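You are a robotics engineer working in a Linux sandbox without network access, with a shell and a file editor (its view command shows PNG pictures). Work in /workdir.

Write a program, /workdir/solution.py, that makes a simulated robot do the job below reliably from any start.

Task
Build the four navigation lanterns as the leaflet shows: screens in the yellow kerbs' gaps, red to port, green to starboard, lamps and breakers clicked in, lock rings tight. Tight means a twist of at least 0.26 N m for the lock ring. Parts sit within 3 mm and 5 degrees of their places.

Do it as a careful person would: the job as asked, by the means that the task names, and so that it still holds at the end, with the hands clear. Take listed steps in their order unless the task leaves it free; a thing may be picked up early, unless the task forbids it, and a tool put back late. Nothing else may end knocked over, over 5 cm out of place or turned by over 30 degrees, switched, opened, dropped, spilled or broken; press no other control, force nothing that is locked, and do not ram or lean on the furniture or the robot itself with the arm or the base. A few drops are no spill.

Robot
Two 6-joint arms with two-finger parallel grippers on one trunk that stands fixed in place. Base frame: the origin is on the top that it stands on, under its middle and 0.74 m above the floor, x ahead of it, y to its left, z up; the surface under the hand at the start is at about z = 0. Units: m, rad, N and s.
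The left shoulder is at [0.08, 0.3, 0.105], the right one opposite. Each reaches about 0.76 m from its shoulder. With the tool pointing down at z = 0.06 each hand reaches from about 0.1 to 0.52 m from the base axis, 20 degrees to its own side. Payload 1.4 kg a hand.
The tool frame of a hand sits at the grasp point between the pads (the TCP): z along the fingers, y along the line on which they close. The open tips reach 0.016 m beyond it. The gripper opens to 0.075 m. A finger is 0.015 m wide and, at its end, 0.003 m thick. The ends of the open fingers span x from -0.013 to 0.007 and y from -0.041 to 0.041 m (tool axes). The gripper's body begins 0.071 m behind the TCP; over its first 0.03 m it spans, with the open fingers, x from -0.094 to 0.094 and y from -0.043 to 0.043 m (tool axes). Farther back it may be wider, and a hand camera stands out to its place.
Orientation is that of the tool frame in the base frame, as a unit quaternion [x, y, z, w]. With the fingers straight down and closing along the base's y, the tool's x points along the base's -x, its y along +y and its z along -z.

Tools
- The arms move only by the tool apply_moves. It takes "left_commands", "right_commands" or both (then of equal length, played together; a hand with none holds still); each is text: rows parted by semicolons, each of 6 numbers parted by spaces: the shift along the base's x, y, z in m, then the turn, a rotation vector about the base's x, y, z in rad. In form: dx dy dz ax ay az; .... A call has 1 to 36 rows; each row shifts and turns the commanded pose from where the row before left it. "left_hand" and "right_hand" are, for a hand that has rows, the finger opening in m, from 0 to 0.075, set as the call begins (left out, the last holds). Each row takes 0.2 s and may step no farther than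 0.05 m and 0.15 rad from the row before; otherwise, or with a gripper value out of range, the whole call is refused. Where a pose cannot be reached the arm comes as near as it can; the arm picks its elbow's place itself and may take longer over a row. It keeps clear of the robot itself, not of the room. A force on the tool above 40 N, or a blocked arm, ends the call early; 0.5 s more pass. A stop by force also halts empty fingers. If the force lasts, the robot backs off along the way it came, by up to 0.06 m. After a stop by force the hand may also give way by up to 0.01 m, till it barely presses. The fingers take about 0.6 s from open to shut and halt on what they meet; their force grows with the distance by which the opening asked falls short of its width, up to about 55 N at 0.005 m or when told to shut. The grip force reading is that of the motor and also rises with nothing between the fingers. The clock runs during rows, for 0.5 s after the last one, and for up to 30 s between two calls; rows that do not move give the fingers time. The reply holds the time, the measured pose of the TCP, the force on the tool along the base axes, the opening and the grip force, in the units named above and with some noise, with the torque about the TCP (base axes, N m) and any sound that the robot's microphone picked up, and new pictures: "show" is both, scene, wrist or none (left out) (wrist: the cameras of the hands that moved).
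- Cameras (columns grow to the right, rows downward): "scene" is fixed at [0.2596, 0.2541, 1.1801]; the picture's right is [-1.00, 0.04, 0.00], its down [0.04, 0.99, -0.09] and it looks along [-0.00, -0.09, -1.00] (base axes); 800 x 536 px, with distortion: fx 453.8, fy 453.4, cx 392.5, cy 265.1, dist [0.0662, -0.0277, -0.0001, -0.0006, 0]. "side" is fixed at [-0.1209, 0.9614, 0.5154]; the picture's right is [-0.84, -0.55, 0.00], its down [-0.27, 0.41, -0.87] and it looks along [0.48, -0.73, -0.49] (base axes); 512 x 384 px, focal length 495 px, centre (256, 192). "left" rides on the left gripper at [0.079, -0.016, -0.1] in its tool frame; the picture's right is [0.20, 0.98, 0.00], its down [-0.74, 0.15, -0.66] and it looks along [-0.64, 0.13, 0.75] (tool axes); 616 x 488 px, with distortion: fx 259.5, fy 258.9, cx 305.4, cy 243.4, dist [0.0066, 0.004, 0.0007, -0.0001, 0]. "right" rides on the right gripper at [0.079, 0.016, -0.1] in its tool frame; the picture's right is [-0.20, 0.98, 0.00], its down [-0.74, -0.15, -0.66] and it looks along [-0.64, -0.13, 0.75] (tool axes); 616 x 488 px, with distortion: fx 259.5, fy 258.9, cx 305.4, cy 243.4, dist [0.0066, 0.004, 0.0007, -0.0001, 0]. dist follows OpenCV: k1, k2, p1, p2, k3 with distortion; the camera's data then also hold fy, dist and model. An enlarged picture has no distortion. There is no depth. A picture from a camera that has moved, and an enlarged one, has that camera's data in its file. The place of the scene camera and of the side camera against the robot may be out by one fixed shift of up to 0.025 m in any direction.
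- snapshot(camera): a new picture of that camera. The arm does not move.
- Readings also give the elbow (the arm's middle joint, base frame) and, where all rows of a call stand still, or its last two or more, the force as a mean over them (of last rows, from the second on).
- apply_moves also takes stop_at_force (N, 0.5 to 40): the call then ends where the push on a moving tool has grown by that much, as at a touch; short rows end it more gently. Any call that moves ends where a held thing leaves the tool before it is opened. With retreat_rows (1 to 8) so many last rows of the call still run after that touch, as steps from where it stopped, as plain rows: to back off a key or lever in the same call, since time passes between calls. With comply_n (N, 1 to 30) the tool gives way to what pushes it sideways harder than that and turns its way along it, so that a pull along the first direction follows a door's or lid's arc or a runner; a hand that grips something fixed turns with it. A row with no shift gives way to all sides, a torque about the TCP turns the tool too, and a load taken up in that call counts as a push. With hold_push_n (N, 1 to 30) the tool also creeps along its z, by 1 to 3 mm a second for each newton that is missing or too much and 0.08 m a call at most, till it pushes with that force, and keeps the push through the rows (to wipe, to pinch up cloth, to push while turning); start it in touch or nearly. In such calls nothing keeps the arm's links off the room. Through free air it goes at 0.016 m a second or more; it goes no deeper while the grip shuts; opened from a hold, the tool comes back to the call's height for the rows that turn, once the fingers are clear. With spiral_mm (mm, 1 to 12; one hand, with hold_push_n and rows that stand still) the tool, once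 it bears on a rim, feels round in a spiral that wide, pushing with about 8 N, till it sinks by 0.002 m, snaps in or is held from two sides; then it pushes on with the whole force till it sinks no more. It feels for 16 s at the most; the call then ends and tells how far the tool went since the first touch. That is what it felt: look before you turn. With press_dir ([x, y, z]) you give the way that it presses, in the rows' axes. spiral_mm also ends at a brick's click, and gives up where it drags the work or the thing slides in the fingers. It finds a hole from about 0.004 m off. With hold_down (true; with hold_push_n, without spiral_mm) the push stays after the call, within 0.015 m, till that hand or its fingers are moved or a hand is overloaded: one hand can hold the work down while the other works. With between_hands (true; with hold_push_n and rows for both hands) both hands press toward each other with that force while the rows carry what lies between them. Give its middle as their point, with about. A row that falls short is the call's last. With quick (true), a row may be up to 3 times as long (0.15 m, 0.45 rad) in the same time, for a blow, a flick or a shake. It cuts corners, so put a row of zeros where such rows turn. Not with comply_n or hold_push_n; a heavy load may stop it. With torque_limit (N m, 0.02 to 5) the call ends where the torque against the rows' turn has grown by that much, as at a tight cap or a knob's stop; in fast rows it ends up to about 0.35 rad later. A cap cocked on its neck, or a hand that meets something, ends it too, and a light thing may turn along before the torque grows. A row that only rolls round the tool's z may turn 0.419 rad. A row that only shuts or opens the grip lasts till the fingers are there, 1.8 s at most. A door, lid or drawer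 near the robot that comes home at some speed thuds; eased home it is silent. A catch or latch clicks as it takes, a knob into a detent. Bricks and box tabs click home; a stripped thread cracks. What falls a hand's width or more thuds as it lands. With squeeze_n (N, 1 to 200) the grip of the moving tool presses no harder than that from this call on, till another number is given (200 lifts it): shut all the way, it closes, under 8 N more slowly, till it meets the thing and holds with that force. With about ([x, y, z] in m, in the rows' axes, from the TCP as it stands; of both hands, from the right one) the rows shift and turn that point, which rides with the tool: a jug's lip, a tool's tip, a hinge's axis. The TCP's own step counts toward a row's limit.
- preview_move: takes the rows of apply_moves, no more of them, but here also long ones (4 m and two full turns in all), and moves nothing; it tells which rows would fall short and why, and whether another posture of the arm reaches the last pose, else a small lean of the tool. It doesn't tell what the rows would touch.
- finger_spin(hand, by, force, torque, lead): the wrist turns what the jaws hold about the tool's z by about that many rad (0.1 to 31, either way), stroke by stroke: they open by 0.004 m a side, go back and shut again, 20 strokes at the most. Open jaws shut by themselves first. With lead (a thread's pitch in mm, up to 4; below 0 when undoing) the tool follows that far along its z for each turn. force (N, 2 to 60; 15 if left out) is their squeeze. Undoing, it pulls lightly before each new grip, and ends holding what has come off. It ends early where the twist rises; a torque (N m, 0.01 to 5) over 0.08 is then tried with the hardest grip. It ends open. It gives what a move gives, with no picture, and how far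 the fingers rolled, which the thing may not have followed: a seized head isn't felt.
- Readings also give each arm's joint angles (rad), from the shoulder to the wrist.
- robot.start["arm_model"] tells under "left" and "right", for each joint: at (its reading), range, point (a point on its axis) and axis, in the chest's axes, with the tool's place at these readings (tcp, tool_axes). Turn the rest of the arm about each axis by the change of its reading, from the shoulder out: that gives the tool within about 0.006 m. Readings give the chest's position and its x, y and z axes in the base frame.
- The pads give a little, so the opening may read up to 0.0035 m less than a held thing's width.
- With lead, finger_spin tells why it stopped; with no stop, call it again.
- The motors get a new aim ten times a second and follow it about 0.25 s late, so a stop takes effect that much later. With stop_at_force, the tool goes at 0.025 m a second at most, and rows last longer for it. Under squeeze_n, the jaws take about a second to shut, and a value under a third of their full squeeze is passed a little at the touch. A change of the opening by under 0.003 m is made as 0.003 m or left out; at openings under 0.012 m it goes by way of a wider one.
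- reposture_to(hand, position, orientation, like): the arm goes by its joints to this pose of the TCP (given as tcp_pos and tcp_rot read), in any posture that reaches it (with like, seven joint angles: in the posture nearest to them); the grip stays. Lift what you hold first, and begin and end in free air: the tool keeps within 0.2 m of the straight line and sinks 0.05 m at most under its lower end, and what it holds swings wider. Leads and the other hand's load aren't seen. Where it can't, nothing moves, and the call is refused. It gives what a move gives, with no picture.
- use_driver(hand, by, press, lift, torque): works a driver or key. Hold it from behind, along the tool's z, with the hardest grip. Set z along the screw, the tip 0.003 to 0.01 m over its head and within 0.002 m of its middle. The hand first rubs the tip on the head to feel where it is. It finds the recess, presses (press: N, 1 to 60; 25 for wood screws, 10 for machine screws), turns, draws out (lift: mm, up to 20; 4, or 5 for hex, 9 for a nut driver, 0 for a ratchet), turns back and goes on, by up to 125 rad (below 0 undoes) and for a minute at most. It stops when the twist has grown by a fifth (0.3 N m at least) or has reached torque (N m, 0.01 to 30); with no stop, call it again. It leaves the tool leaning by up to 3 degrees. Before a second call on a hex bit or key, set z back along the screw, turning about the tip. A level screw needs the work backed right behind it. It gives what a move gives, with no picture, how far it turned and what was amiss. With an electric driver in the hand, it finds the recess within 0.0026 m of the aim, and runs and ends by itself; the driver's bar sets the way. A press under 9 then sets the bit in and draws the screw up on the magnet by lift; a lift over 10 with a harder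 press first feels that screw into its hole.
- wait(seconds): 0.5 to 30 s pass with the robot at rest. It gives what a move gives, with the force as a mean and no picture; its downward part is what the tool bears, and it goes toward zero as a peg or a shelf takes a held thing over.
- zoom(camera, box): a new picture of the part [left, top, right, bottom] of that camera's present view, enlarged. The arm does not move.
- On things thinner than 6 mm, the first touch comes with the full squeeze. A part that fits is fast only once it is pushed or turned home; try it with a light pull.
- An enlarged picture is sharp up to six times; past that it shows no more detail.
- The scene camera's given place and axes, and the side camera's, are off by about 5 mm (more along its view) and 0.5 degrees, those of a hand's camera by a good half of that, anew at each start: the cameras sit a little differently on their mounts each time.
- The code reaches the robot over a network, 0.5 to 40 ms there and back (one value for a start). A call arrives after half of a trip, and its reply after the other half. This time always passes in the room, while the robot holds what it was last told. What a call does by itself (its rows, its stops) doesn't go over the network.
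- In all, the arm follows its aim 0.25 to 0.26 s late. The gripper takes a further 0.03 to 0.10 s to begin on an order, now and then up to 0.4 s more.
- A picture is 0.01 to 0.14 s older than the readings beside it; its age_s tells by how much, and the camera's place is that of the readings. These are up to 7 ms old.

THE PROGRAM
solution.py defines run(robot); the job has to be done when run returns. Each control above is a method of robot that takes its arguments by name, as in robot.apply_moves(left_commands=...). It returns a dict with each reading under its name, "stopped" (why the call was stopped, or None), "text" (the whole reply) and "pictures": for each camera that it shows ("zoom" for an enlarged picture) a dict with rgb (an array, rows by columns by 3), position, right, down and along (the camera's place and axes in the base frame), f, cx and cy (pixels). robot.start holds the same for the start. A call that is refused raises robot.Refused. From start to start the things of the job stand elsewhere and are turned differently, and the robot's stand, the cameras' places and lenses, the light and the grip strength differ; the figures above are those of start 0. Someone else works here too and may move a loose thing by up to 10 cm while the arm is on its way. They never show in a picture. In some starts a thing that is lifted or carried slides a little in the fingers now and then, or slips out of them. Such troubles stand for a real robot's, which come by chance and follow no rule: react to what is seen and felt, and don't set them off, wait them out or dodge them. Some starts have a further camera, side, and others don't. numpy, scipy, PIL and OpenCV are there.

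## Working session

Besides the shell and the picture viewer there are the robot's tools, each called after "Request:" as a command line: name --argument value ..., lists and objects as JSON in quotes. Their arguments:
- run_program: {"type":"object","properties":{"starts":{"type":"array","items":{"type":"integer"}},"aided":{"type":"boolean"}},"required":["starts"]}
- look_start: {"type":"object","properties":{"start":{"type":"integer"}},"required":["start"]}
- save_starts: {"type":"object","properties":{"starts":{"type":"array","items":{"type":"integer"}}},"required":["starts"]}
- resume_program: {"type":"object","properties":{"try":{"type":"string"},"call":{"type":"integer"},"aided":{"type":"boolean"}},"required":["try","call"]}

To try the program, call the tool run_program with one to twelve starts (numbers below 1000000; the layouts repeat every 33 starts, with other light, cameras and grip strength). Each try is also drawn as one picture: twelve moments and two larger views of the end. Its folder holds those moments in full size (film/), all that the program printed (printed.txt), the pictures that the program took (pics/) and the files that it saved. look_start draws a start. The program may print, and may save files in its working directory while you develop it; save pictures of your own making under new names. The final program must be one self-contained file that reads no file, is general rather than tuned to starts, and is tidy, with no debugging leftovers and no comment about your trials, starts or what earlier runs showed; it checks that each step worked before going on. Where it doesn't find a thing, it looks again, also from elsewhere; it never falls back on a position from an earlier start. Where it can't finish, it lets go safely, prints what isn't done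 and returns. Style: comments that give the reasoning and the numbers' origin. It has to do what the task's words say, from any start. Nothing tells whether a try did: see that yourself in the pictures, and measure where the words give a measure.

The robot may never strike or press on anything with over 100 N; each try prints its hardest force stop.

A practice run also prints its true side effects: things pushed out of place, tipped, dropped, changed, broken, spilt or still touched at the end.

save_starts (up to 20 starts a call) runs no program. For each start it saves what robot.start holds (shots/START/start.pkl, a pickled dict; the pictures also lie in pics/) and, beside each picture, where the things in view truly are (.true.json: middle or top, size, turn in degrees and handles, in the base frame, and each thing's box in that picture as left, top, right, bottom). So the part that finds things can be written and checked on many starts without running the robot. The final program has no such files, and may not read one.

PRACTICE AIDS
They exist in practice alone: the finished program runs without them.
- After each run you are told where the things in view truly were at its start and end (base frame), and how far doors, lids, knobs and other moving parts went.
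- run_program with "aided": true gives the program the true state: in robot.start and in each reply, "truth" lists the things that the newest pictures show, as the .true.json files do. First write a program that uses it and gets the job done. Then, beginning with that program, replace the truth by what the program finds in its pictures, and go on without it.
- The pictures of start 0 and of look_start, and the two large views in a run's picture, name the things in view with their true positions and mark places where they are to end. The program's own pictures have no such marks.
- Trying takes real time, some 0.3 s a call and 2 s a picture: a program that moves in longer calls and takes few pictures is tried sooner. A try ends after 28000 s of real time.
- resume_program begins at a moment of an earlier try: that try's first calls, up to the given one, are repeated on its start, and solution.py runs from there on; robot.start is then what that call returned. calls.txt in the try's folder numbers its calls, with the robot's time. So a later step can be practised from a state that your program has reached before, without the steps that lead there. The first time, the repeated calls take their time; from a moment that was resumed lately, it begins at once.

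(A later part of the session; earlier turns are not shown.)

```bash
cd /workdir; cat src/c_models.py src/d_arm.py
```

```text
# ------------------------------------------------------------------------------------------- the bar and its parts
# Sizes in mm, measured with these same edge fits from many sides. The bar's frame lies on the bench midway between
# the lanterns: x points away from the labels, y toward port.

BOARD_TOP, FOOT_TOP, NECK_TOP, COLLAR_TOP, HOLDER_TOP = 18 * MM, 25.7 * MM, 35.8 * MM, 41.2 * MM, 29.9 * MM
BOARD = (-89 * MM, 39 * MM, -184 * MM, 184 * MM)
STATION_Y = np.array([135, 45, -45, -135]) * MM  # port, masthead, stern, starboard
HOLDER_X = -56 * MM
# Each yellow kerb's middle and half width; a screen stands opposite, with 4 degrees of play at either end.
KERBS = np.array([(56.25, 52.1), (0, 108.2), (180, 63.2), (-56.25, 52.1)]) * DEG

LAMP = Shape(Tube(0, 7.5, 0, 16.4, rims='b'), Tube(0, 8.95, 16.4, 40.9), Tube(0, 7.9, 40.9, 42, rims='t'))
WIDE_SCREEN, MEDIUM_SCREEN, NARROW_SCREEN = (Shape(Tube(12.9, 16.85, 0, 36, half)) for half in (123.7, 112.5, 67.5))
LENS = Shape(Tube(0, 24.1, 0, 2.6), Tube(0, 21, 2.6, 47.9, rims='t'), Tube(0, 19, 47.9, 50, rims='t'))
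RING = Shape(Tube(26.2, 28.85, 0, 11, rims='b'), Tube(21.8, 28.85, 11, 14.2, rims='t'))
BREAKER = Shape(Block(2, 15, 0, 9.1), Block(8, 20, 8.3, 33.7, rounding=0.55))


class Bar:
    """The bar's edges, each with the colour step from outside to inside, and the parts that stand on it."""

    PALE, YELLOW, BLACK = np.array([0, 0.6, 0.8]), np.array([0.45, 0.35, -0.82]), np.array([-0.9, 0.1, 0.4])
    BRIGHT, BROWN = np.full(3, 0.577), np.array([0, -0.8, -0.6])
    ANY, FAR, NEAR = 0, 1, -1  # a top rim is an outline only on its far side, a bottom rim on its near side

    def __init__(self):
        edges = [(rectangle(*BOARD, BOARD_TOP, 8 * MM), self.BROWN, self.FAR)]
        for y, (middle, half) in zip(STATION_Y, KERBS):
            holder = (HOLDER_X - 9 * MM, HOLDER_X + 9 * MM, -15 * MM, 15 * MM)
            kerb = (middle - half, middle + half)
            for (P, T), step, side in (
                    (rectangle(-85.5 * MM, -70.4 * MM, -42 * MM, 42 * MM, BOARD_TOP, 3.5 * MM), self.PALE, self.ANY),
                    (arc(29.9 * MM, BOARD_TOP, 4 * MM), self.PALE, self.NEAR),
                    (arc(29.9 * MM, FOOT_TOP, 4 * MM), self.PALE, self.FAR),
                    (arc(24.5 * MM, NECK_TOP, 5 * MM), self.BRIGHT, self.ANY),
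                    (arc(8.25 * MM, COLLAR_TOP, 2.5 * MM), -self.BRIGHT, self.ANY),
                    (arc(12 * MM, COLLAR_TOP, 2.5 * MM, *kerb), -self.YELLOW, self.ANY),
                    (arc(17 * MM, COLLAR_TOP, 2.5 * MM, *kerb), self.YELLOW, self.FAR),
                    (rectangle(*holder, HOLDER_TOP, 3 * MM), self.BLACK, self.FAR),
                    (rectangle(*holder, BOARD_TOP, 3 * MM), self.BLACK, self.NEAR)):
                edges.append(((P + [0, y, 0], T), step, side))
        self.points, self.tangents = joined([edge for edge, _, _ in edges])
        self.steps = np.concatenate([np.tile(step, (len(edge[0]), 1)) for edge, step, _ in edges])
        self.sides = np.concatenate([np.full(len(edge[0]), side) for edge, _, side in edges])
        self.lantern = Shape(Tube(0, 29.9, 0, FOOT_TOP / MM), Tube(0, 24.5, 0, NECK_TOP / MM),
                             Tube(8.25, 12, 0, COLLAR_TOP / MM))
        self.holder = Block(18, 30, 0, HOLDER_TOP / MM)

    def contains(self, P, margin):
        """Whether points lie in a lantern's base or a breaker's holder."""
        nearest = STATION_Y[np.clip(np.round((STATION_Y[0] - P[..., 1]) / 0.09), 0, 3).astype(int)]
        Q = P - nearest[..., None] * [0, 1, 0]
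        return self.lantern.contains(Q, margin) | self.holder.contains(Q - [HOLDER_X, 0, 0], margin)

    def wires(self, eye):
        outward = np.c_[self.tangents[:, 1], -self.tangents[:, 0], np.zeros(len(self.points))]
        facing = (outward * unit(eye - self.points)).sum(axis=1)
        seen = (self.sides == self.ANY) | (self.sides * facing < -0.05)
        seen[seen] = ~self.contains(sight_lines(self.points[seen], eye, 0.04), -0.5 * MM).any(axis=1)
        return self.points[seen], self.tangents[seen], self.steps[seen]


# ---------------------------------------------------------------------------------------------------- the hand
# In the tool's frame. A finger is a wedge: its front edge runs straight at x = 7 mm, its tip is a 10 mm flat at
# z = 16 mm, and its back slopes up to the slide. Rows: z, x of the back, thickness (mm).

FINGER = np.array([(16, -3, 3), (-10, -22, 7), (-35, -44, 18), (-52, -75, 25), (-57, -94, 25), (-75, -94, 25)]) * MM
FINGER_FRONT = 7 * MM
PAD = np.array([2.0, 0.0, 12.0]) * MM  # the fingers toe in a little, so they grip here, close to the tips
FULLY_OPEN = 0.075
SLIDE = np.array(list(itertools.product((-0.094, 0.01), (-0.043, 0.043), (-0.09, -0.062))))
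CAMERA_CUBE = np.array([0.088, 0.02, -0.109])  # of the right hand; the left one's is mirrored


def finger_pieces(opening):
    """The fingers and the slide as convex pieces, each given by its corners."""
    pieces = [SLIDE]
    for side, k in itertools.product((-1, 1), range(len(FINGER) - 1)):
        pieces.append(np.array([(x, side * (opening / 2 + y), z) for z, back, thick in FINGER[k:k + 2]
                                for x, y in ((FINGER_FRONT, 0), (FINGER_FRONT, thick), (back, 0), (back, thick / 2))]))
    return pieces


def in_fingers(P, opening, margin):
    """Whether points (tool frame) lie in a finger."""
    z, out = P[..., 2], np.abs(P[..., 1]) - opening / 2
    back, thick = (np.interp(-z, -FINGER[:, 0], FINGER[:, k]) for k in (1, 2))
    return ((z < FINGER[0, 0] + margin) & (P[..., 0] < FINGER_FRONT + margin) & (P[..., 0] > back - margin)
            & (out > -margin) & (out < thick + margin))


def hand_balls(side):
    """Balls that outline the shut hand: x, y, z, radius, and how far each moves in y as the opening grows."""
    balls = []
    for z in np.array([16, 8, 0, -10, -22, -35, -45, -57]) * MM:
        back, thick = (np.interp(-z, -FINGER[:, 0], FINGER[:, k]) for k in (1, 2))
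        for sign, x in itertools.product((-1, 1), np.linspace(back, FINGER_FRONT, 2 + int(-back / 0.02))):
            balls += [(x, 0, z, 0, sign / 2), (x, sign * thick, z, 0, sign / 2)]
    balls += [(x, y, -0.07, 0.01, 0) for x in np.linspace(-0.086, 0.002, 5) for y in (-0.035, -0.012, 0.012, 0.035)]
    balls += [(-0.044, 0, -0.11, 0.038, 0), (*WRIST_IN_TOOL, 0.05, 0)]
    camera = CAMERA_CUBE * [1, -1 if side == 'left' else 1, 1]
    balls += [(*camera * [share, share, 1], 0.008, 0) for share in (0.2, 0.45, 0.7)]
    balls = np.array(balls + [(*camera, 0.017, 0)])
    balls[:, 3] += 0.03 * np.linalg.norm(balls[:, :3] - PAD, axis=1)  # the outline is less sure far from the pads
    return balls


HAND_BALLS = {side: hand_balls(side) for side in FOOT}


class OpenFingertips:
    """The outline of the fully open fingers' ends, dark against whatever lies behind them."""

    def __init__(self):
        outline = np.array([(7, 51.9, -28), (7, 44.3, -10), (7, 40.3, 15.6), (7, 37.5, 16), (-3, 37.5, 15.2),
                            (-16, 38.6, -2)]) * MM
        one = joined([segment(a, b, (0.3 if i == 2 else 1.5) * MM)
                      for i, (a, b) in enumerate(zip(outline, outline[1:]))])
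        self.points, self.tangents = joined([one, (one[0] * [1, -1, 1], one[1] * [-1, 1, -1])])

    def wires(self, eye):
        return self.points, self.tangents, np.tile(-Bar.BRIGHT, (len(self.points), 1))


# ---------------------------------------------------------------------------------------------------- the arms

class Rig:
    """The robot and its latest readings."""

    def __init__(self, robot):
        self.robot, self.readings = robot, dict(robot.start)
        self.snapped = False  # whether the microphone has heard a part click home

    def call(self, control, **arguments):
        reply = getattr(self.robot, control)(**arguments)
        self.readings.update(reply)
        self.snapped |= any(line.startswith('heard') and 'snap' in line for line in reply['text'].splitlines())
        if DEBUG: heard(reply)
        return reply

    def picture(self, camera, box=None):
        if box is None:
            return View(self.call('snapshot', camera=camera)['pictures'][camera], camera)
        return View(self.call('zoom', camera=camera, box=[int(round(edge)) for edge in box])['pictures']['zoom'], camera)


def zoom_box(view, points, least):
    """A box of the picture's own proportions round some points, at least 1/`least` of the picture wide."""
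    pixels = view.project(points)
    low, high = pixels.min(axis=0), pixels.max(axis=0)
    size = view.size * np.clip(((high - low) / view.size).max() * 1.25, 1 / least, 1)
    corner = np.clip((low + high - size) / 2, 0, view.size - size)
    return np.r_[corner, corner + size]


FOLDED = np.array([-0.7, 2.3, 0.9, 0, 0])  # all joints but the first: the fingers 0.21 m out and 0.14 m up
UNFOLDED = np.array([0.25, 1.45, 1.15, 0, 0])  # 0.33 m out and as high, with the elbow ahead of the foot
JOINT_STIFFNESS = np.array([80, 80, 80, 40, 40, 15])  # N m/rad, from the motors' torques against their lags


class Arm:
    """One arm with a model of how its readings err. Poses handed in and out are true poses in the world."""

    # The model: joint offsets, sag (rad a metre of lever), the foot's pose, the camera's pose about the fingertips.
    OFFSETS, SAG, STAND, CAMERA = slice(0, 6), slice(6, 12), slice(12, 18), slice(18, 24)
    USUAL = np.r_[np.zeros(6), 0, 0.04, 0.03, 0.15, 0.15, 0, np.zeros(12)]
    SPREAD = np.r_[np.array([1, 1.5, 1.5, 3, 2, 2]) * DEG, 1e-4, 0.02, 0.03, 0.06, 0.06, 1e-4,
                   [15 * MM] * 3, 0.4 * DEG, 0.4 * DEG, 1 * DEG, [0.3 * MM] * 3, [0.4 * DEG] * 3]
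    TIPS = shift(z=0.016)
    ROW_SHIFT, ROW_TURN = 0.045, 0.14  # a little under what one row may step

    def __init__(self, rig, side):
        self.rig, self.side, self.other = rig, side, None
        self.errors = self.USUAL.copy()
        self.sightings = []  # read joint angles, and the camera's true pose at them
        self.rest = np.zeros(6)  # what the latest sighting adds to the model, till the arm travels on
        self.take_reading()
        self.aim = self.reading  # the commanded pose
        self.lead = np.zeros(6)  # how far the joints' aims have to lie beyond their goals, against friction
        self.opening = FULLY_OPEN
        self.held = None  # a Hold
        self.parked = self.turned_out(0.4)
        self.shunned = []  # tool poses that the robot refused, or at which a grip failed
        self.whole_view = View(rig.readings['pictures'][side])
        self.given_mount = inv(shift(*FOOT[side]) @ self.aim) @ self.whole_view.pose
        self.mount = self.given_mount

    def turned_out(self, angle, posture=FOLDED):
        return np.r_[angle * np.sign(FOOT[self.side][1]), posture]

    def read(self, name):
        return self.rig.readings[f'{self.side}_{name}']

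    def take_reading(self):
        """Notes the tool's pose from the arm's foot, as the motors tell it."""
        self.reading = shift(*(self.read('tcp_pos') - FOOT[self.side]))
        self.reading[:3, :3] = Rotation.from_quat(self.read('tcp_rot')).as_matrix()

    def joints(self):
        return inverse(self.reading)

    def stand(self, errors=None):
        return shift(*FOOT[self.side]) @ pose_of((self.errors if errors is None else errors)[self.STAND])

    def tool_at(self, q, errors=None):
        errors = self.errors if errors is None else errors
        return self.stand(errors) @ forward(q + errors[self.OFFSETS] + errors[self.SAG] * sag_levers(q))

    def camera_in_tool(self, errors=None):
        errors = self.errors if errors is None else errors
        return self.TIPS @ pose_of(errors[self.CAMERA]) @ inv(self.TIPS) @ self.mount

    def tool(self):
        return stepped(self.tool_at(self.joints()), self.rest)

    def joints_for(self, T):
        """The readings at which the tool truly has the pose T; NaN if the arm is too short."""
        true = inverse(inv(self.stand()) @ stepped(T, -self.rest))
        q = true - self.errors[self.OFFSETS]
        for _ in range(2):
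            q = true - self.errors[self.OFFSETS] - self.errors[self.SAG] * sag_levers(q)
        return q

    # ---- looking

    def look(self, points=None, most=4.0):
        """A picture from the hand: the whole view, or up to `most` times enlarged round some points."""
        box = None
        if points is not None:
            self.whole_view.pose = self.tool() @ self.camera_in_tool()
            box = zoom_box(self.whole_view, points, most)
        view = self.rig.picture(self.side, box)
        self.reading = shift(*-FOOT[self.side]) @ view.pose @ inv(self.given_mount)  # the arm may have crept on
        view.joints = self.joints()
        view.opening = self.read('gripper_width')
        self.place_view(view)
        return view

    def place_view(self, view):
        view.tool = stepped(self.tool_at(view.joints), self.rest)
        view.pose = view.tool @ self.camera_in_tool()

    def cover_hand(self, view, with_load=True):
        for piece in finger_pieces(view.opening):
            view.cover(carry(view.tool, piece), 3)
        if self.held and with_load:
            view.cover(carry(view.tool @ self.held.pose, self.held.shape.hull), 5)

    def cover_body(self, view, q):
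        """Marks the whole arm in some posture, and its foot plate, in another camera's view."""
        foot = self.stand()
        joints = [foot[:3, 3], *carry(foot, link_points(q))]
        for ends in zip(joints, joints[1:]):
            view.cover_balls(ends, 0.062)
        hand = carry(self.tool_at(q), HAND_BALLS[self.side][:, :3] + HAND_BALLS[self.side][:, 4:] * [0, self.opening, 0])
        view.cover_balls([*hand[:-4], *joints[-1] + 0.04 * np.r_[np.eye(3), -np.eye(3)]], 0.022)
        view.cover_balls(hand[-4:], 0.03)
        view.cover_balls(carry(foot, Block(72, 200, 0, 20).hull()), 0.012)

    def find_fingertips(self, views):
        """Corrects the camera's place on the hand from pictures of the open fingers."""
        tips = OpenFingertips()
        for view in views:
            view.pose = self.given_mount
        fits = [fit_pose(views, tips, slid(view, np.eye(4), best_shift(view, tips, np.eye(4), 9 * MM)[1], PAD, False),
                         self.TIPS, [5 * MM] * 3 + [0.2 * DEG] * 3, np.array([3, 2, 1, 0.5, 0.5]) * MM, expected=np.eye(4))
                for view in views]
        fit = max(fits, key=lambda fit: fit.support)
        if DEBUG: note('tips', views[-1], tips, fit, np.eye(4), frame=self.TIPS, keep=len(views) in (1, 4))
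        if fit.support > 0.55:  # one finger alone, which does not tell how far away it is, gives 0.5 at the most
            self.mount = inv(fit.pose) @ self.given_mount
        return fit.support > 0.55

    def learn(self, view, camera):
        """Refits the model with the camera's true pose at a picture."""
        self.sightings.append((view.joints, camera))
        ahead = shift(z=0.15)  # the bar is about this far from the camera; there the fits are good to 0.4 mm
        scale = np.r_[[0.4 * MM] * 3, [0.2 * DEG] * 3]

        def misfit(x):
            errors = self.USUAL + x * self.SPREAD
            eye = self.camera_in_tool(errors) @ ahead
            return np.concatenate([step_between(self.tool_at(q, errors) @ eye, seen @ ahead) / scale
                                   for q, seen in self.sightings] + [x])

        x = least_squares(misfit, (self.errors - self.USUAL) / self.SPREAD, loss='soft_l1', f_scale=2, max_nfev=8).x
        self.errors = self.USUAL + x * self.SPREAD
        self.take_sighting(view, camera)

    def take_sighting(self, view, camera):
        self.rest = step_between(self.tool_at(view.joints), camera @ inv(self.camera_in_tool()))
        self.place_view(view)

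    # ---- moving

    def commands(self, rows):
        return {f'{self.side}_commands': ';'.join(' '.join(f'{value:.6f}' for value in row) for row in rows)}

    def may_swing(self, goals):
        """Whether the robot, which keeps clear of itself by its own rules, would go through these postures."""
        path = joint_path([inverse(self.aim), *goals], 0.06)
        poses = forward(path[np.linspace(0, len(path) - 1, min(len(path), 37)).round().astype(int)])
        rows = [step_between(A, B) for A, B in zip(poses, poses[1:])]
        try:
            return 'fall short' not in self.rig.robot.preview_move(**self.commands(rows))['text']
        except self.rig.robot.Refused:
            return False

    def send(self, postures, pause=0, opening=None, **options):
        """Commands a path of postures, then `pause` rows at rest."""
        postures, rows = np.reshape(postures, (-1, 6)), []
        if np.isnan(postures).any():
            raise NoWay(f'the {self.side} arm does not reach that far')
        for aim in forward(np.clip(postures, JOINT_LOW - 0.015, JOINT_HIGH + 0.015)):
            step = step_between(self.aim, aim)
            count = 1 + int(max(np.linalg.norm(step[:3]) / self.ROW_SHIFT, np.linalg.norm(step[3:]) / self.ROW_TURN))
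            rows += [step / count] * count
            self.aim = aim
        rows += [np.zeros(6)] * pause
        if opening is not None:
            self.opening = options[f'{self.side}_hand'] = float(np.clip(opening, 0, FULLY_OPEN))
        for first in range(0, len(rows), 36):
            reply = self.rig.call('apply_moves', **self.commands(rows[first:first + 36]), **options)
            self.take_reading()
            if reply['stopped'] or 'out of reach' in reply['text']:
                self.aim, self.lead = self.reading, np.zeros(6)
                raise Stopped(f'the {self.side} arm stopped: {reply["stopped"] or "out of reach"}')

    def track_aim(self):
        """Corrects what is taken for the commanded pose by the reading of an arm at rest in free air.

        Rows are steps, and the robot drops what it can't reach of one. Friction accounts for a lag of up to 5 mm and
        0.7 degrees and averages out; the rest shows that the command has gone astray. Gives whether there is any.
        """
        lag, usual = step_between(self.aim, self.reading), np.repeat([5 * MM, 0.7 * DEG], 3)
        astray = lag - np.clip(lag, -usual, usual)
        if DEBUG and astray.any(): print('   lag', self.side, s6(lag))
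        self.aim = stepped(self.aim, 0.2 * lag + 0.8 * astray)
        return bool((np.abs(astray) > usual / 2).any())

    def follow(self, poses, **options):
        """One row, or more if it is far, to each pose."""
        self.send(self.joints_for(np.reshape(poses, (-1, 4, 4))) + self.lead, **options)

    def swing(self, goals, **options):
        """Goes straight in the joints' space through some sets of joint angles."""
        self.rest, self.lead = np.zeros(6), np.zeros(6)
        self.send(joint_path([inverse(self.aim), *goals], 0.13)[1:], pause=1, **options)
        if self.track_aim():
            self.send(goals[-1], pause=1)

    def learn_lag(self, q, share):
        self.lead = np.clip(self.lead + share * (q - self.joints()), -2.5 * DEG, 2.5 * DEG)

    def settle(self, T, tolerance, tries=4, **options):
        """Brings the tool to T in spite of friction and play, by always creeping up to it from the same side.

        That side is above, so the pitch joints lag just as they will on the way down from here.
        """
        q = self.joints_for(T)
        run_up = 2 * (q - self.joints_for(raised(T, -2.5 * MM))) + np.array([0.6, 0, 0, 0, 0.7, 1.0]) * DEG
        if not self.lead.any():  # friction holds a joint back by 0.2 degrees
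            self.lead = -0.2 * DEG * np.clip(np.nan_to_num(run_up) / (0.5 * DEG), -1, 1)
        for _ in range(tries):
            self.send([q + self.lead + share * run_up for share in (1, 1, 0.7, 0.45, 0.25, 0.1, 0, 0)], **options)
            miss = step_between(self.tool(), T)
            if np.hypot(*miss[:2]) < tolerance and abs(miss[2]) < 2 * tolerance:
                break
            self.learn_lag(q, 0.8)

    def glide(self, start, end):
        """Goes straight down, and learns from where it arrives how the joints lag. Gives the height that is left."""
        self.follow(line_between(start, end, 6 * MM), pause=1)
        left = self.height_over(end)
        if left < 4 * MM:  # friction doesn't hold the tool back farther than that; something else does
            self.learn_lag(self.joints_for(end), 0.9)
        return left

    def descend(self, T, rise, **options):
        """Settles over T and goes straight down to it. Gives the height that is left."""
        over, near = raised(T, rise), raised(T, 12 * MM)
        self.follow(line_between(self.tool(), over, 0.02)[:-1], pause=0)
        self.settle(over, 1.5 * MM, tries=3, **options)
        if self.glide(over, near) < 8 * MM:
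            self.follow(line_between(near, T, 4 * MM), pause=1)
        return self.height_over(T)

    def lift(self, height):
        """Goes straight up, as far as the arm can; the joints' lag changes sides, which costs about 6 mm."""
        top = raised(self.tool(), height + 6 * MM)
        for _ in range(2):
            way = [T for T in line_between(self.tool(), top, 0.01) if slack_of(self.joints_for(T)) > -0.01]
            self.follow(way, pause=1)
            if not way or self.height_over(way[-1]) > -12 * MM or not self.track_aim():
                break

    def height_over(self, T):
        return self.tool()[2, 3] - T[2, 3]

    def push(self, poses, forces):
        """Pushes with one force (N, a vector) after another from some poses: each joint is aimed off by its share."""
        q = self.joints_for(np.array(poses))
        levers = (forward(q[..., None, :] + 1e-5 * np.eye(6)) - forward(q)[..., None, :, :])[..., :3, 3] / 1e-5
        self.send(q + self.lead + (levers * np.array(forces)[:, None]).sum(axis=-1) / JOINT_STIFFNESS)

    def still_holds(self):
        """Whether the part is still between the fingers; if not, it is forgotten."""
        if self.held and self.read('gripper_width') < 0.6 * self.held.width:
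            self.held = None
        return self.held is not None

    def set_fingers(self, opening, squeeze=None):
        options = {} if squeeze is None else {'squeeze_n': squeeze}
        self.send([], pause=3, opening=opening, **options)
        return self.read('gripper_width')
```

```bash
cd /workdir; cat src/f_bench.py src/g_survey.py
```

```text
# ---------------------------------------------------------------------------------------------------- the bench

BAR = Bar()
# The bar is screwed to the middle of a 0.85 by 1.4 m top with a wall at its far edge. In the bar's frame:
WALL_X, SIDE_Y = 0.42, 0.75  # other furniture may stand right beside the top
IN_USE = (-0.41, 0.38, -0.68, 0.68)
CELL = 4 * MM  # of the grid that is laid over this part of it
TABS, TABS_X = Block(30, 410, 0, 3), -25 * MM  # the steel tabs at the board's ends
BOARD_CORNERS = np.array(list(itertools.product(BOARD[:2], BOARD[2:], (0, BOARD_TOP))))


def level_grid(frame, x0, x1, y0, y1, pitch):
    x, y = np.meshgrid(np.arange(x0, x1, pitch), np.arange(y0, y1, pitch), indexing='ij')
    return carry(frame, np.stack([x, y, 0 * x], axis=-1))


def rough_bars(view):
    """Likely poses of the bar ahead of the robot, by its red-brown board round the pale lanterns and labels."""
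    pitch, reach, margins = 4 * MM, 0.36, np.array([-0.11, 0.06, -0.21, 0.21])
    board = level_grid(shift(z=BOARD_TOP), *margins, pitch)
    bare = ((board[..., 0] > -0.068) & (board[..., 0] < BOARD[1]) & (np.abs(board[..., 1]) < BOARD[3])
            & ~BAR.contains(board, 3 * MM))
    found = []
    for frame in shift(0.38) @ turn(2, np.arange(-60, 61, 3) * DEG):
        pixels = view.project(level_grid(raised(frame, BOARD_TOP), *margins + reach * np.array([-1, 1, -1, 1]), pitch))
        red, green, _ = np.moveaxis(np.log(view.sample(pixels) + 5), -1, 0)
        shown = view.shows(pixels)
        # The board's red exceeds its green by 0.3 to 0.7 (log) more than that of the bench does, or 0.15 in glare.
        brown = np.clip((red - green - np.percentile((red - green)[shown], 35) - 0.05) / 0.15, 0, 1) * shown
        scores = cv2.matchTemplate(brown.astype(np.float32), np.where(bare, 1, -0.7).astype(np.float32), cv2.TM_CCORR)
        for _ in range(3):
            _, score, _, (j, i) = cv2.minMaxLoc(scores)
            cv2.circle(scores, (j, i), 20, -1e6, -1)
            found.append((score, frame @ shift(i * pitch - reach, j * pitch - reach)))
    chosen = []
    for _, pose in sorted(found, key=lambda one: -one[0]):
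        if all(np.linalg.norm(pose[:3, 3] - other[:3, 3]) > 0.04 for other in chosen):
            chosen.append(pose)
    return chosen[:8]


def fit_bar_from_above(view, rough):
    return fit_pose([view], BAR, rough, rough, [8 * MM, 8 * MM, 25 * MM, 0.05 * DEG, 0.05 * DEG, 2 * DEG],
                    np.array([12, 8, 5, 3, 2, 1, 1]) * MM)


class Clutter:
    """An obstacle: the marked cells of the bench's grid, up to one height."""

    def __init__(self, bar, marked, top):
        self.inverse, self.top = inv(bar @ shift(IN_USE[0], IN_USE[2])), top
        self.away = np.minimum(cv2.distanceTransform((~marked).view(np.uint8), cv2.DIST_L2, 5) * CELL, 1)

    def distance(self, P):
        at = np.round(carry(self.inverse, P)[..., :2] / CELL).astype(int)
        i, j = np.moveaxis(np.clip(at, 0, np.array(self.away.shape) - 1), -1, 0)
        return np.hypot(self.away[i, j], np.maximum(P[..., 2] - self.top, 0))


class Bench:
    """What is known of the bench: the bar's pose, the parts, and everything else that is in the way."""

    def __init__(self):
        self.bar = None
        self.parts, self.fixtures, self.clutter = [], [], []
        self.unseen = None  # a Clutter of the cells that no picture has shown

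    def on_bar(self, station, x=0.0, z=0.0):
        return self.bar @ shift(x, STATION_Y[station], z)

    def loose(self, kind=None, colour=None):
        return [part for part in self.parts if not part.built and kind in (None, part.kind)
                and colour in (None, part.colour)]

    def forget(self, part):
        self.parts = [other for other in self.parts if other is not part]

    def obstacles(self, *without):
        x0, x1, _, y1 = BOARD
        found = [Prism(self.bar @ shift((x0 + x1) / 2), (x1 - x0) / 2, y1, 0, -0.05, BOARD_TOP),
                 Prism(self.bar @ shift(TABS_X), TABS.x, TABS.y, 0, -0.05, TABS.top)]
        for station in range(4):
            found += [Prism(self.on_bar(station), 0, 0, radius * MM, 0, top)
                      for radius, top in ((30, FOOT_TOP), (24.5, NECK_TOP), (17, COLLAR_TOP))]
            found.append(Prism(self.on_bar(station, HOLDER_X), 9 * MM, 15 * MM, 0, 0, HOLDER_TOP))
        return found + self.fixtures + self.clutter + [prism_round(part.shape, part.pose) for part in self.parts
                                                       if part not in without]

    def hides(self, P, without=None):
        """Whether points lie in the bar or in a part that stands on it."""
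        inside = BAR.contains(carry(inv(self.bar), P), -0.4 * MM)
        for part in self.parts:
            if part.built and part is not without:
                inside |= part.shape.contains(carry(inv(part.pose), P), 0)
        return inside

    def free_spots(self, part, arm):
        """Spots on the bench where a part may be set down for a new grip, the roomiest and handiest first."""
        x, y = np.meshgrid(np.arange(-0.27, 0.24, 0.015), np.arange(-0.58, 0.58, 0.015))
        spots = carry(self.bar, np.c_[x.ravel(), y.ravel(), np.full(x.size, 5 * MM)])
        ranges = np.array([np.linalg.norm(spots - foot, axis=1) for foot in FOOT.values()])
        room = np.min([obstacle.distance(spots) for obstacle in self.obstacles(part) + [self.unseen]]
                      + [obstacle.distance(spots) - 0.04 for obstacle in robot_stand(arm)], axis=0) - part.shape.radius
        # The arms are most nimble about 0.28 m from their feet; a spot that both reach is worth more.
        merit = (np.minimum(room, 0.06) - 0.15 * np.abs(ranges - 0.28).min(axis=0)
                 + 0.02 * np.clip((0.52 - ranges.max(axis=0)) / 0.1, 0, 1))
        merit[(room < 15 * MM) | (spots[:, 0] < 0.05) | (ranges.min(axis=0) > 0.5)] = -np.inf
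        chosen = []
        while len(chosen) < 24 and np.isfinite(merit.max()):
            chosen.append(spots[merit.argmax()])
            merit[np.linalg.norm(spots - chosen[-1], axis=1) < 0.06] = -np.inf
        return [shift(x, y) for x, y, _ in chosen]

    def swing(self, arm, q, beyond=(), **options):
        """Takes an arm to a posture by a free way."""
        arm.swing(free_path(arm, q, self.obstacles(), beyond), **options)

    def try_swing(self, arm, q):
        try:
            if joint_distance(arm.joints(), q) > 0.1:
                self.swing(arm, q)
            return True
        except Trouble:
            return False

    def has_room(self, arm, q):
        q = np.atleast_2d(q)
        return clearance(*body_balls(arm, q, arm.tool_at(q), FULLY_OPEN), self.obstacles()) > 0.015

    def cover_built(self, view):
        for part in self.parts:
            if part.built:
                view.cover(carry(part.pose, part.shape.hull))

    def search_bar(self, view):
        """Finds the bar in a picture from an arm that is not yet calibrated, and so up to 30 mm and 8 degrees off."""
        eye, fits = view.pose, []
        for roll in np.array([0, -3, 3, -6, 6]) * DEG:
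            start = eye @ turn(2, roll) @ inv(eye) @ self.bar
            for pixels in likely_shifts(view, BAR, start, 0.28 * view.focal[0], 3):
                pan, tilt = np.arctan(pixels / view.focal)
                T = eye @ turn(1, pan) @ turn(0, -tilt) @ inv(eye) @ start
                fits.append(self.fit_bar(view, T, 30 * MM, (12, 8, 5, 3, 2)))
        fit = max(fits, key=lambda fit: fit.support * fit.count ** 0.25)
        return self.fit_bar(view, fit.pose, 30 * MM, (8, 5, 5, 3, 3, 2, 1, 1))

    def fit_bar(self, view, start, doubt, reaches):
        return fit_pose([view], BAR, start, view.tool, [doubt / 2] * 3 + [doubt / 0.4] * 3, np.array(reaches) * MM,
                        expected=self.bar)

    def sight_bar(self, arm):
        """Takes a picture and corrects the arm's pose by the bar, if enough of that is in view."""
        view = arm.look()
        arm.cover_hand(view)
        self.cover_built(view)
        fit = self.fit_bar(view, self.bar, 4 * MM, (3, 2, 1, 1))
        if fit.support < 0.8:
            fit = max(fit, self.fit_bar(view, self.bar, 4 * MM, (8, 5, 3, 2, 1, 1)), key=lambda fit: fit.support)
        if DEBUG: note('sight', view, BAR, fit, self.bar, keep=fit.support < 0.7)
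        if fit.support > 0.55 and fit.count > 60:
            arm.take_sighting(view, self.bar @ inv(fit.pose) @ view.pose)

    def viewpoints(self, arm):
        """Postures from which the hand sees the bar well from a safe height, the most different ones first."""
        q = np.random.default_rng(0).uniform([-1.6, -0.9, 0.6, -0.3, -0.7, -1.6], [1.6, 1.1, 2.5, 1.45, 0.7, 1.6],
                                             (20000, 6))
        tools = arm.tool_at(q)
        lanterns = np.array([self.on_bar(k, HOLDER_X / 2, FOOT_TOP)[:3, 3] for k in range(4)])
        seen = carry(inv(tools @ arm.camera_in_tool()), lanterns)
        well = ((np.abs(seen[..., :2]) < seen[..., 2:] * [0.8, 0.55]).all(axis=-1)
                & (np.linalg.norm(seen, axis=-1) < 0.4)).sum(axis=1)
        range_ = np.linalg.norm(seen, axis=-1).min(axis=1)
        fit = ((well >= 2) & (tools[:, 2, 3] > 0.11) & (tools[:, 2, 3] < 0.2) & (lean_of(tools) > 130 * DEG)
               & (slack_of(q) > 5 * DEG))
        centres, radii = body_balls(arm, q[fit], tools[fit], FULLY_OPEN)
        fit[fit] = np.minimum(clearance(centres, radii + 0.02, self.obstacles()), robot_gap(arm, centres, radii) - 0.02) > 0.025
        fit &= range_ < np.percentile(range_[fit], 20) + 0.06
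        q, chosen = q[fit], [np.argmin(range_[fit] - 0.03 * well[fit])]
        for _ in range(13):
            chosen.append(np.linalg.norm(q[:, None] - q[chosen], axis=-1).min(axis=1).argmax())
        return q[chosen]

    def calibrate(self, arm):
        """Fits the camera's place on the hand to four views of the fingertips, and the arm's model to eight of the bar."""
        tips, tips_found = [], False
        for q in self.viewpoints(arm):
            if len(arm.sightings) == 8 or not self.try_swing(arm, q):
                continue
            if len(tips) < 4 or not tips_found:
                tips.append(arm.look(carry(arm.tool(), OpenFingertips().points)))
                tips_found = arm.find_fingertips(tips)
            view = arm.look()
            arm.cover_hand(view)
            fit = self.search_bar(view) if len(arm.sightings) < 3 else self.fit_bar(view, self.bar, 10 * MM, (8, 5, 3, 2, 1, 1))
            if DEBUG: note('calib', view, BAR, fit, self.bar, keep=fit.support < 0.7, more=tips_found)
            if tips_found and fit.support > 0.72 and fit.count > 200:
                arm.learn(view, self.bar @ inv(fit.pose) @ view.pose)
        if len(arm.sightings) < 4:
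            raise Trouble(f'the {arm.side} arm could not be calibrated on the bar')


# -------------------------------------------------------------------------------------------------- the survey

# Each sort of part: its kind, its colour and how many there are.
SORTS = [(LAMPS, 'white', 4), (SCREENS[0], 'black', 2), (SCREENS[1], 'blue', 1), (SCREENS[2], 'grey', 1),
         (LENSES, 'red', 1), (LENSES, 'clear', 2), (LENSES, 'green', 1), (RINGS, 'black', 4),
         (BREAKERS, 'purple', 2), (BREAKERS, 'red', 1), (BREAKERS, 'orange', 1)]


def colour_maps(view, bench):
    """Which pixels show which colour; `bench` marks those that mostly show the bare bench.

    Colours are log ratios to the bench's colour round about, which cancels exposure and colour cast. The bench is
    beige, so white, grey and black things are all bluer than it (by 0.1 to 0.2), while its shadows are yellower.
    The other limits lie midway between the measured colours of the parts, the wooden holders and the bench.
    """
    red, green, blue = np.moveaxis(np.log(view.smooth(0.8) + 8), -1, 0)
    tones = np.stack([(red + green + blue) / 3, red - green, blue - (red + green) / 2], axis=-1)
    few, bench = tones[::8, ::8], bench[::8, ::8]
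    usual = np.median(few[bench], axis=0)
    bare = (bench & (np.abs(few - usual) < [0.3, 0.08, 0.15]).all(axis=-1)).astype(np.float32)[..., None]
    blurred = lambda values: np.atleast_3d(cv2.GaussianBlur(values, (0, 0), len(few) / 25))
    tones -= cv2.resize(usual + blurred((few - usual) * bare) / (blurred(bare) + 0.01), tuple(view.size))
    light, red, blue = np.moveaxis(tones, -1, 0)
    plain = (np.abs(red + 0.05) < 0.17) & (blue < 0.4)
    neutral = plain & (blue > 0.06)
    dark = neutral & (light < -0.25) | plain & (light < -0.7) & (blue > 0.03 + 0.15 * (light + 0.7))
    yellow = (blue < -0.22) & (red < -0.45 * blue) & (light > -0.6)
    white = neutral | yellow | (light > 0.15) & (red < 0.08)
    maps = {'black': dark, 'grey': (neutral | dark) & (light < 0.3), 'clear': neutral & (light > -0.3),
            'white': cv2.morphologyEx(white.view(np.uint8), cv2.MORPH_CLOSE, np.ones((3, 3))) > 0,
            'blue': (blue > 0.35) & (red < -0.1) & (red > -blue), 'green': (red < -0.3) & (blue < -0.7 * red),
            'red': (red > 0.45) & (blue > -0.8 * red), 'purple': (red > 0.1) & (blue > 0.15),
            'orange': (red > 0.2) & (blue < -0.42) & (blue < -1.3 * red)}
    maps['any'] = np.any(list(maps.values()), axis=0)
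    return {**maps, 'yellow': yellow, 'wooden': (red > 0.09) & (blue < -0.14) & (light > -0.7),
            'facing up': plain & (blue > 0.11), 'light': light}


def silhouette(view, solids, T, corner, size):
    """The pixels that some solids fill in a window of the picture."""
    mask = np.zeros(size[::-1], np.uint8)
    for solid in solids:
        pieces = solid.pieces()
        for piece in view.project(carry(T, pieces.reshape(-1, 3))).reshape(len(pieces), -1, 2):
            cv2.fillConvexPoly(mask, cv2.convexHull(np.round((piece - corner) * 8).astype(np.int32)), 1, shift=3)
    return mask


def match_blob(view, maps, kind, colour, box, level):
    """Lays a resting part over a blob of its colour. Gives the pixels gained, the share that is filled, the pose."""
    centre = np.round(box[:2] + box[2:] / 2).astype(int)
    spot = view.on_level(centre, level + 0.012)
    scale = view.scale_at(spot)
    half = int(scale * (np.linalg.norm(kind.shape.hull - kind.shape.middle, axis=1).max() + 6 * MM))
    size = (np.maximum(box[2:] + 0.01 * scale - half, 0.016 * scale) + 2 * half).astype(int)
    corner = centre - size // 2
    window = lambda picture: cv2.warpAffine(picture.view(np.uint8), np.c_[np.eye(2), -corner], tuple(size),
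                                            flags=cv2.INTER_NEAREST).astype(np.float32)
    shown = window(1 - view.covered)
    found, yellow = window(maps[colour]) * shown, window(maps['yellow']) * shown
    overlap = lambda picture, mask: cv2.matchTemplate(picture, mask.astype(np.float32), cv2.TM_CCORR)
    band = np.ones((2 * int(2 * MM * scale) + 1,) * 2, np.uint8)
    best = 0.0, 0.0, None
    for rank, rest in enumerate(kind.stands + kind.rests):
        for spin in SPINS[:1] if kind.round and abs(rest[2, 2]) > 0.9 else SPINS:
< truncated lines 268-269 >
... middle = carry(T, kind.shape.middle)
            frame = view.project(middle) - half, (2 * half + 1,) * 2
            inside = silhouette(view, kind.shape.solids, T, *frame)
            filled, seen = overlap(found, 1.5 * inside - 0.5 * cv2.dilate(inside, band)), overlap(shown, inside)
            if kind is LAMPS:  # the yellow diodes, a fifth of the body's face, tell the body from the cap
                body = silhouette(view, LAMP.solids[1:2], T, *frame)
                filled *= np.clip(overlap(yellow, 2.0 * body - inside) / (0.2 * body.sum()), 0.1, 1)
            # Of two like readings the usual rest wins, and one that is in sight.
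            gain = (filled - 0.7 * (seen - filled) - 0.1 * (inside.sum() - seen)) * (0.9 if rank else 1)
            _, top, _, at = cv2.minMaxLoc(gain)
            if top > best[0]:
                best = (top, filled[at[::-1]] / inside.sum() * (0.85 if rank else 1),
                        shift(*view.on_level(corner + at + half, middle[2]) - middle) @ T)
    return best


def blobs_in(mask):
    """Numbers the connected patches of a mask, less its specks and cracks; also gives their boxes and areas."""
    mask = cv2.morphologyEx(mask.view(np.uint8), cv2.MORPH_OPEN, np.ones((2, 2)))
    return cv2.connectedComponentsWithStats(cv2.morphologyEx(mask, cv2.MORPH_CLOSE, np.ones((5, 5))))[1:3]


def overlapping(part, other):
    """Whether one part's middle lies in or next to the other: then both are readings of one thing."""
    return any(prism_round(a.shape, a.pose).distance(b.middle()) < 6 * MM for a, b in ((part, other), (other, part)))


def those_apart(parts):
    kept = []
    for part in parts:
        if not any(overlapping(part, other) for other in kept):
            kept.append(part)
    return kept


def parts_in(view, maps, level=0.0):
    """The parts that rest on a level in the uncovered places of a view."""
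    found = []
    for kind, colour, _ in SORTS:
        least = max(0.1 * np.prod(np.sort(np.ptp(kind.shape.hull, axis=0))[:2]), 6e-5)
        for stats in blobs_in(maps[colour] & (view.covered == 0))[1][1:]:
            scale = view.scale_at(view.on_level(stats[:2] + stats[2:4] / 2))
            if stats[4] < least * scale ** 2 or stats[2:4].max() > 0.16 * scale:
                continue
            gain, score, pose = match_blob(view, maps, kind, colour, stats[:4], level)
            if score > 0.4:
                part = Part(kind, colour, pose, score)
                part.pixels = silhouette(view, part.shape.solids, pose, 0, view.size).view(bool).nonzero()
                # Black and grey screens are much alike in shape, but their lit faces differ clearly.
                lit = np.percentile(np.r_[maps['light'][part.pixels][maps['facing up'][part.pixels]], -1], 75)
                if kind not in SCREENS or colour == 'blue' or (lit > -0.35) == (colour == 'grey'):
                    found.append((gain, part))
    found = those_apart(part for _, part in sorted(found, key=lambda one: -one[0]))
    # Pieces of a bigger thing, such as a roll of tape, can look like parts. Parts fill 0.8 of their blob or more.
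    blobs, stats = blobs_in(maps['any'] & (view.covered == 0))
    outlines = np.zeros_like(view.covered)
    for part in found:  # with their hollows, where the shaded bench takes on their colour
        cv2.fillConvexPoly(outlines, cv2.convexHull(np.int32(part.pixels[::-1]).T.copy()), 1)
    filled = np.bincount(blobs[outlines > 0], minlength=len(stats))
    for part in found:
        share = (filled / stats[:, 4])[np.bincount(blobs[part.pixels], minlength=2)[1:].argmax() + 1]
        part.score *= min(share / 0.8, 1) ** 2
    return [part for part in found if part.score > 0.42]


def has_gone(view, maps, part):
    """Whether a view shows the place of a part, but not its colour there."""
    inside = silhouette(view, part.shape.solids, part.pose, 0, view.size).view(bool)
    shown = inside & (view.covered == 0)
    return shown.sum() > max(0.4 * inside.sum(), 12) and maps[part.colour][shown].mean() < 0.3


# The leaflet is an A3 card that leans back on a stand behind the bar.
LEAFLET, LEAFLET_LEAN = Block(2, 420, 0, 310), 28 * DEG


def find_leaflet(view, pale, bar):
    """The pose at which the leaflet covers most of the pale pixels, and its lower part few others.

    Its upper part may be behind the wall.
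    """
    pale = cv2.morphologyEx(pale.view(np.uint8), cv2.MORPH_CLOSE, np.ones((9, 9))).view(bool)
    merits = ((LEAFLET, np.where(pale, 1, -0.5) * (view.covered == 0)),
              (Block(2, 420, 0, 80), -1.0 * (~pale & (view.covered == 0))))

    def pose(x):
        return bar @ shift(x[0], x[1]) @ turn(2, 3 * x[2]) @ turn(1, LEAFLET_LEAN)

    def covers(x):
        return sum(merit[silhouette(view, [piece], pose(x), 0, view.size) > 0].sum() for piece, merit in merits)

    x = np.array(max(itertools.product(np.arange(0.06, 0.3, 0.04), np.arange(-0.12, 0.13, 0.04), [0]), key=covers))
    for stride in np.array([20, 20, 10, 10, 10, 5, 5, 5, 2, 2, 2]) * MM:
        x = max(x + stride * np.array(list(itertools.product((0, -1, 1), repeat=3))), key=covers)
    return pose(x)


def widened(mask, by):
    """A mask of the bench's grid grown by a distance."""
    return cv2.distanceTransform((~mask).view(np.uint8), cv2.DIST_L2, 3) * CELL <= by


class Survey:
    """The overview: finds the bar, the leaflet, the parts and whatever else stands on the bench."""

    SURE = 0.55  # the score of a part that is in full view; those of half hidden ones and of other things are lower
    HOLDER_HEIGHT, OTHER_HEIGHT = 18 * MM, 55 * MM  # of the wooden holders; and more than any part's

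    def __init__(self, rig, bench, arms):
        self.rig, self.bench, self.arms = rig, bench, arms
        self.correction = np.eye(4)
        self.whole = self.leaflet = self.cells = self.seen = self.wooden = self.strange = None

    def picture(self, box=None):
        view = self.rig.picture('scene', box)
        view.pose = self.correction @ view.pose
        return view

    def find_bar(self):
        """Finds the bar and the leaflet. The bar's size in the picture tells how high over the bench the camera is."""
        whole = self.whole = self.picture()
        fits = [fit_bar_from_above(whole, rough) for rough in rough_bars(whole)]
        fits.sort(key=lambda fit: -fit.support * fit.count)
        # A fit that is one lantern off is almost as good in the whole view, but not in an enlarged one.
        fit = max((fit_bar_from_above(self.picture(zoom_box(whole, carry(fit.pose, BOARD_CORNERS), 6)), fit.pose)
                   for fit in fits[:2]), key=lambda fit: fit.support)
        if DEBUG: print('bar', s6(six_of(fit.pose)), round(fit.support, 2))
        lower = shift(z=-fit.pose[2, 3])
        self.correction, self.bench.bar, whole.pose = (lower @ T for T in (self.correction, fit.pose, whole.pose))
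        self.leaflet = None
        self.cover_known(whole)
        near_side = self.area_in(whole, (IN_USE[0], BOARD[1], *IN_USE[2:])) & (whole.covered == 0)
        self.leaflet = find_leaflet(whole, colour_maps(whole, near_side)['clear'], self.bench.bar)
        self.cells = level_grid(self.bench.bar, *IN_USE, CELL)
        self.seen, self.wooden, self.strange = np.zeros((3, *self.cells.shape[:2]), bool)
        self.bench.fixtures = [Prism(self.bench.bar @ shift(WALL_X + 0.5), 0.5, 1.5, 0, -1, 2),
                               *(Prism(self.bench.bar @ shift(y=side * (SIDE_Y + 0.5)), 1.5, 0.5, 0, -1, 2) for side in (-1, 1)),
                               Prism(self.leaflet @ shift(0.1), 0.104, LEAFLET.y + 5 * MM, 0, -0.01, LEAFLET.top + 0.01)]
        self.bench.clutter = [Clutter(self.bench.bar, ~self.seen, self.OTHER_HEIGHT)]
        return fit.support

    def cover_known(self, view):
        """Covers the robot, the bar with all that is built on it, and the leaflet."""
        for arm in self.arms:
            if arm.side != view.camera:
                arm.cover_body(view, arm.joints())
        for points, radius in (([(0, 0, 0.02)], 0.07), (MAST, 0.04), ([(-0.14, 0, 0.65)], 0.09)):
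            view.cover_balls(carry(trunk_of(self.arms[0]), points), radius)  # the mast's foot, the mast and the head on it
        view.cover_balls(carry(self.bench.bar, BOARD_CORNERS), 3 * MM)
        view.cover_balls(carry(self.bench.bar @ shift(TABS_X), TABS.hull()), 3 * MM)
        for station in range(4):
            view.cover(carry(self.bench.on_bar(station), BAR.lantern.hull))
        self.bench.cover_built(view)
        if self.leaflet is not None:
            view.cover_balls(carry(self.leaflet, LEAFLET.hull()), 6 * MM)

    def area_in(self, view, limits):
        """The pixels that show a rectangle of the bench, given in the bar's frame."""
        pixels = np.stack(np.meshgrid(*(np.arange(1.5, length, 4) for length in view.size)), axis=-1)
        x, y, _ = np.moveaxis(carry(inv(self.bench.bar), view.on_level(pixels)), -1, 0)
        inside = (x > limits[0]) & (x < limits[1]) & (y > limits[2]) & (y < limits[3])
        return cv2.resize(inside.view(np.uint8), tuple(view.size), interpolation=cv2.INTER_NEAREST).view(bool)

    def open_bench(self, view):
        """Covers all but the open bench; gives the cells that the view then shows."""
        self.cover_known(view)
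        view.covered[~self.area_in(view, IN_USE)] = 1
        return view.shows(view.project(self.cells))

    def sharp_scene(self, wanted):
        """The scene camera's view of some cells, pieced together from enlarged pictures at 1.2 pixels a mm."""
        whole = self.picture()
        power = int(np.clip(np.ceil(1200 / whole.scale_at(self.bench.bar[:3, 3])), 2, 4))
        view, shown = whole.enlarged(power), self.open_bench(whole)
        wanted = widened(wanted & ~widened(~shown, 0.01), 0.04) & shown
        sharp = np.zeros(view.covered.shape, bool)
        for tile in np.unique((whole.project(self.cells[wanted]) / whole.size * power).astype(int), axis=0):
            size = whole.size / power * 1.04
            corner = np.clip((tile + 0.5) * whole.size / power - size / 2, 0, whole.size - size)
            sharp |= view.paste(self.picture(np.r_[corner, corner + size]))
        view.covered[~sharp] = 1
        return view

    def take_in(self, view):
        """Brings the parts and the clutter up to date with a view; gives the cells that it shows."""
        shown, bench = self.open_bench(view), self.bench
        if shown.sum() < 100:
            return np.zeros_like(shown)
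        maps = colour_maps(view, view.covered == 0)
        loose, known = parts_in(view, maps), bench.loose()
        if view.camera == 'scene':
            known = [part for part in known if not has_gone(view, maps, part)]
        else:  # beyond 0.25 m a hand's slanting view is the less sure, and only adds to what is known
            for part in loose:
                if np.linalg.norm(part.middle() - view.pose[:3, 3]) > 0.25:
                    part.score = min(part.score, self.SURE + 0.01)
        loose += known
        loose = those_apart(sorted(loose, key=lambda part: -part.score))
        bench.parts = [part for part in bench.parts if part.built]
        for kind, colour, count in SORTS:
            count -= sum((part.kind, part.colour) == (kind, colour) for part in bench.parts)
            bench.parts += [part for part in loose if (part.kind, part.colour) == (kind, colour)][:count]
        if DEBUG: survey_note(self, view, maps)
        low = np.clip(view.project(self.cells + 0.012 * UP).round(), 0, view.size - 1).astype(int)[..., ::-1]
        low = tuple(np.moveaxis(low, -1, 0))
        in_view = shown & (view.covered[low] == 0)
        self.seen |= in_view
        self.wooden[in_view] = (maps['wooden'] & ~maps['red'])[low][in_view]
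        for part in bench.loose():
            view.cover_balls(carry(part.pose, part.shape.hull), 6 * MM)
        self.strange[in_view] = (maps['any'] & (view.covered == 0))[low][in_view]
        solid = lambda marked: cv2.morphologyEx(cv2.morphologyEx(marked.view(np.uint8), cv2.MORPH_CLOSE, np.ones((2, 2))),
                                                cv2.MORPH_OPEN, np.ones((3, 3))).view(bool)
        bench.clutter = [Clutter(bench.bar, solid(self.wooden), self.HOLDER_HEIGHT),
                         Clutter(bench.bar, solid(self.strange), self.OTHER_HEIGHT)]
        bench.unseen = Clutter(bench.bar, ~self.seen, self.OTHER_HEIGHT)
        return shown

    def sure_parts(self):
        return (sum(part.score > self.SURE or part.built for part in self.bench.parts)
                + sum(arm.held is not None for arm in self.arms))

    def stand_aside(self, arm, worth):
        """Takes an arm to the posture in which it hides the least of some cells' worth from the scene camera."""
        pixels = self.whole.project(self.cells)

        def hidden(q):
            self.whole.covered[:] = 0
            arm.cover_body(self.whole, q)
            return worth[~self.whole.shows(pixels)].sum()

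        postures = np.array([arm.turned_out(angle, posture) for angle in np.arange(-0.8, 2.5, 0.4)
                             for posture in (FOLDED, UNFOLDED)])
        for q in sorted(postures[self.bench.has_room(arm, postures)], key=hidden)[:4]:
            if self.bench.try_swing(arm, q):
                return

    def search(self, count):
        """Looks over the bench, with the arms here and there and at last with their own cameras, for `count` parts."""
        worth = np.ones(self.seen.shape)
        for _ in range(5):
            for arm in self.arms:
                self.stand_aside(arm, worth)
            shown = self.take_in(self.sharp_scene(worth > 0))
            worth *= np.where(shown, 0.1, 1) * widened(~shown, 0.035)  # a part at the edge may have been cut off
            if self.sure_parts() >= count:
                return
        for arm in self.arms:
            self.bench.try_swing(arm.other, arm.other.parked)
            q = inverse(shift(0.19, 0, 0.13) @ DOWN)
            for q[0] in np.arange(-2.4, 2.5, 0.6):
                if self.sure_parts() < count and self.bench.has_room(arm, q) and self.bench.try_swing(arm, q):
                    self.look_with(arm)

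    def look_with(self, arm):
        view = arm.look()
        arm.cover_hand(view)
        far = np.linalg.norm(view.on_level(view.pixels()) - view.pose[:3, 3], axis=-1) > 0.45
        view.covered[far] = 1  # farther off than this, a breaker is under ten pixels wide
        self.take_in(view)

    def check(self):
        """Searches again if a part that should be in view is not: someone may have moved it."""
        view = self.picture()
        self.open_bench(view)
        maps = colour_maps(view, view.covered == 0)
        gone = [part for part in self.bench.loose() if has_gone(view, maps, part)]
        if DEBUG and gone: print('gone:', *[(str(p), p.middle()) for p in gone])
        if gone:
            self.search(self.sure_parts())
```

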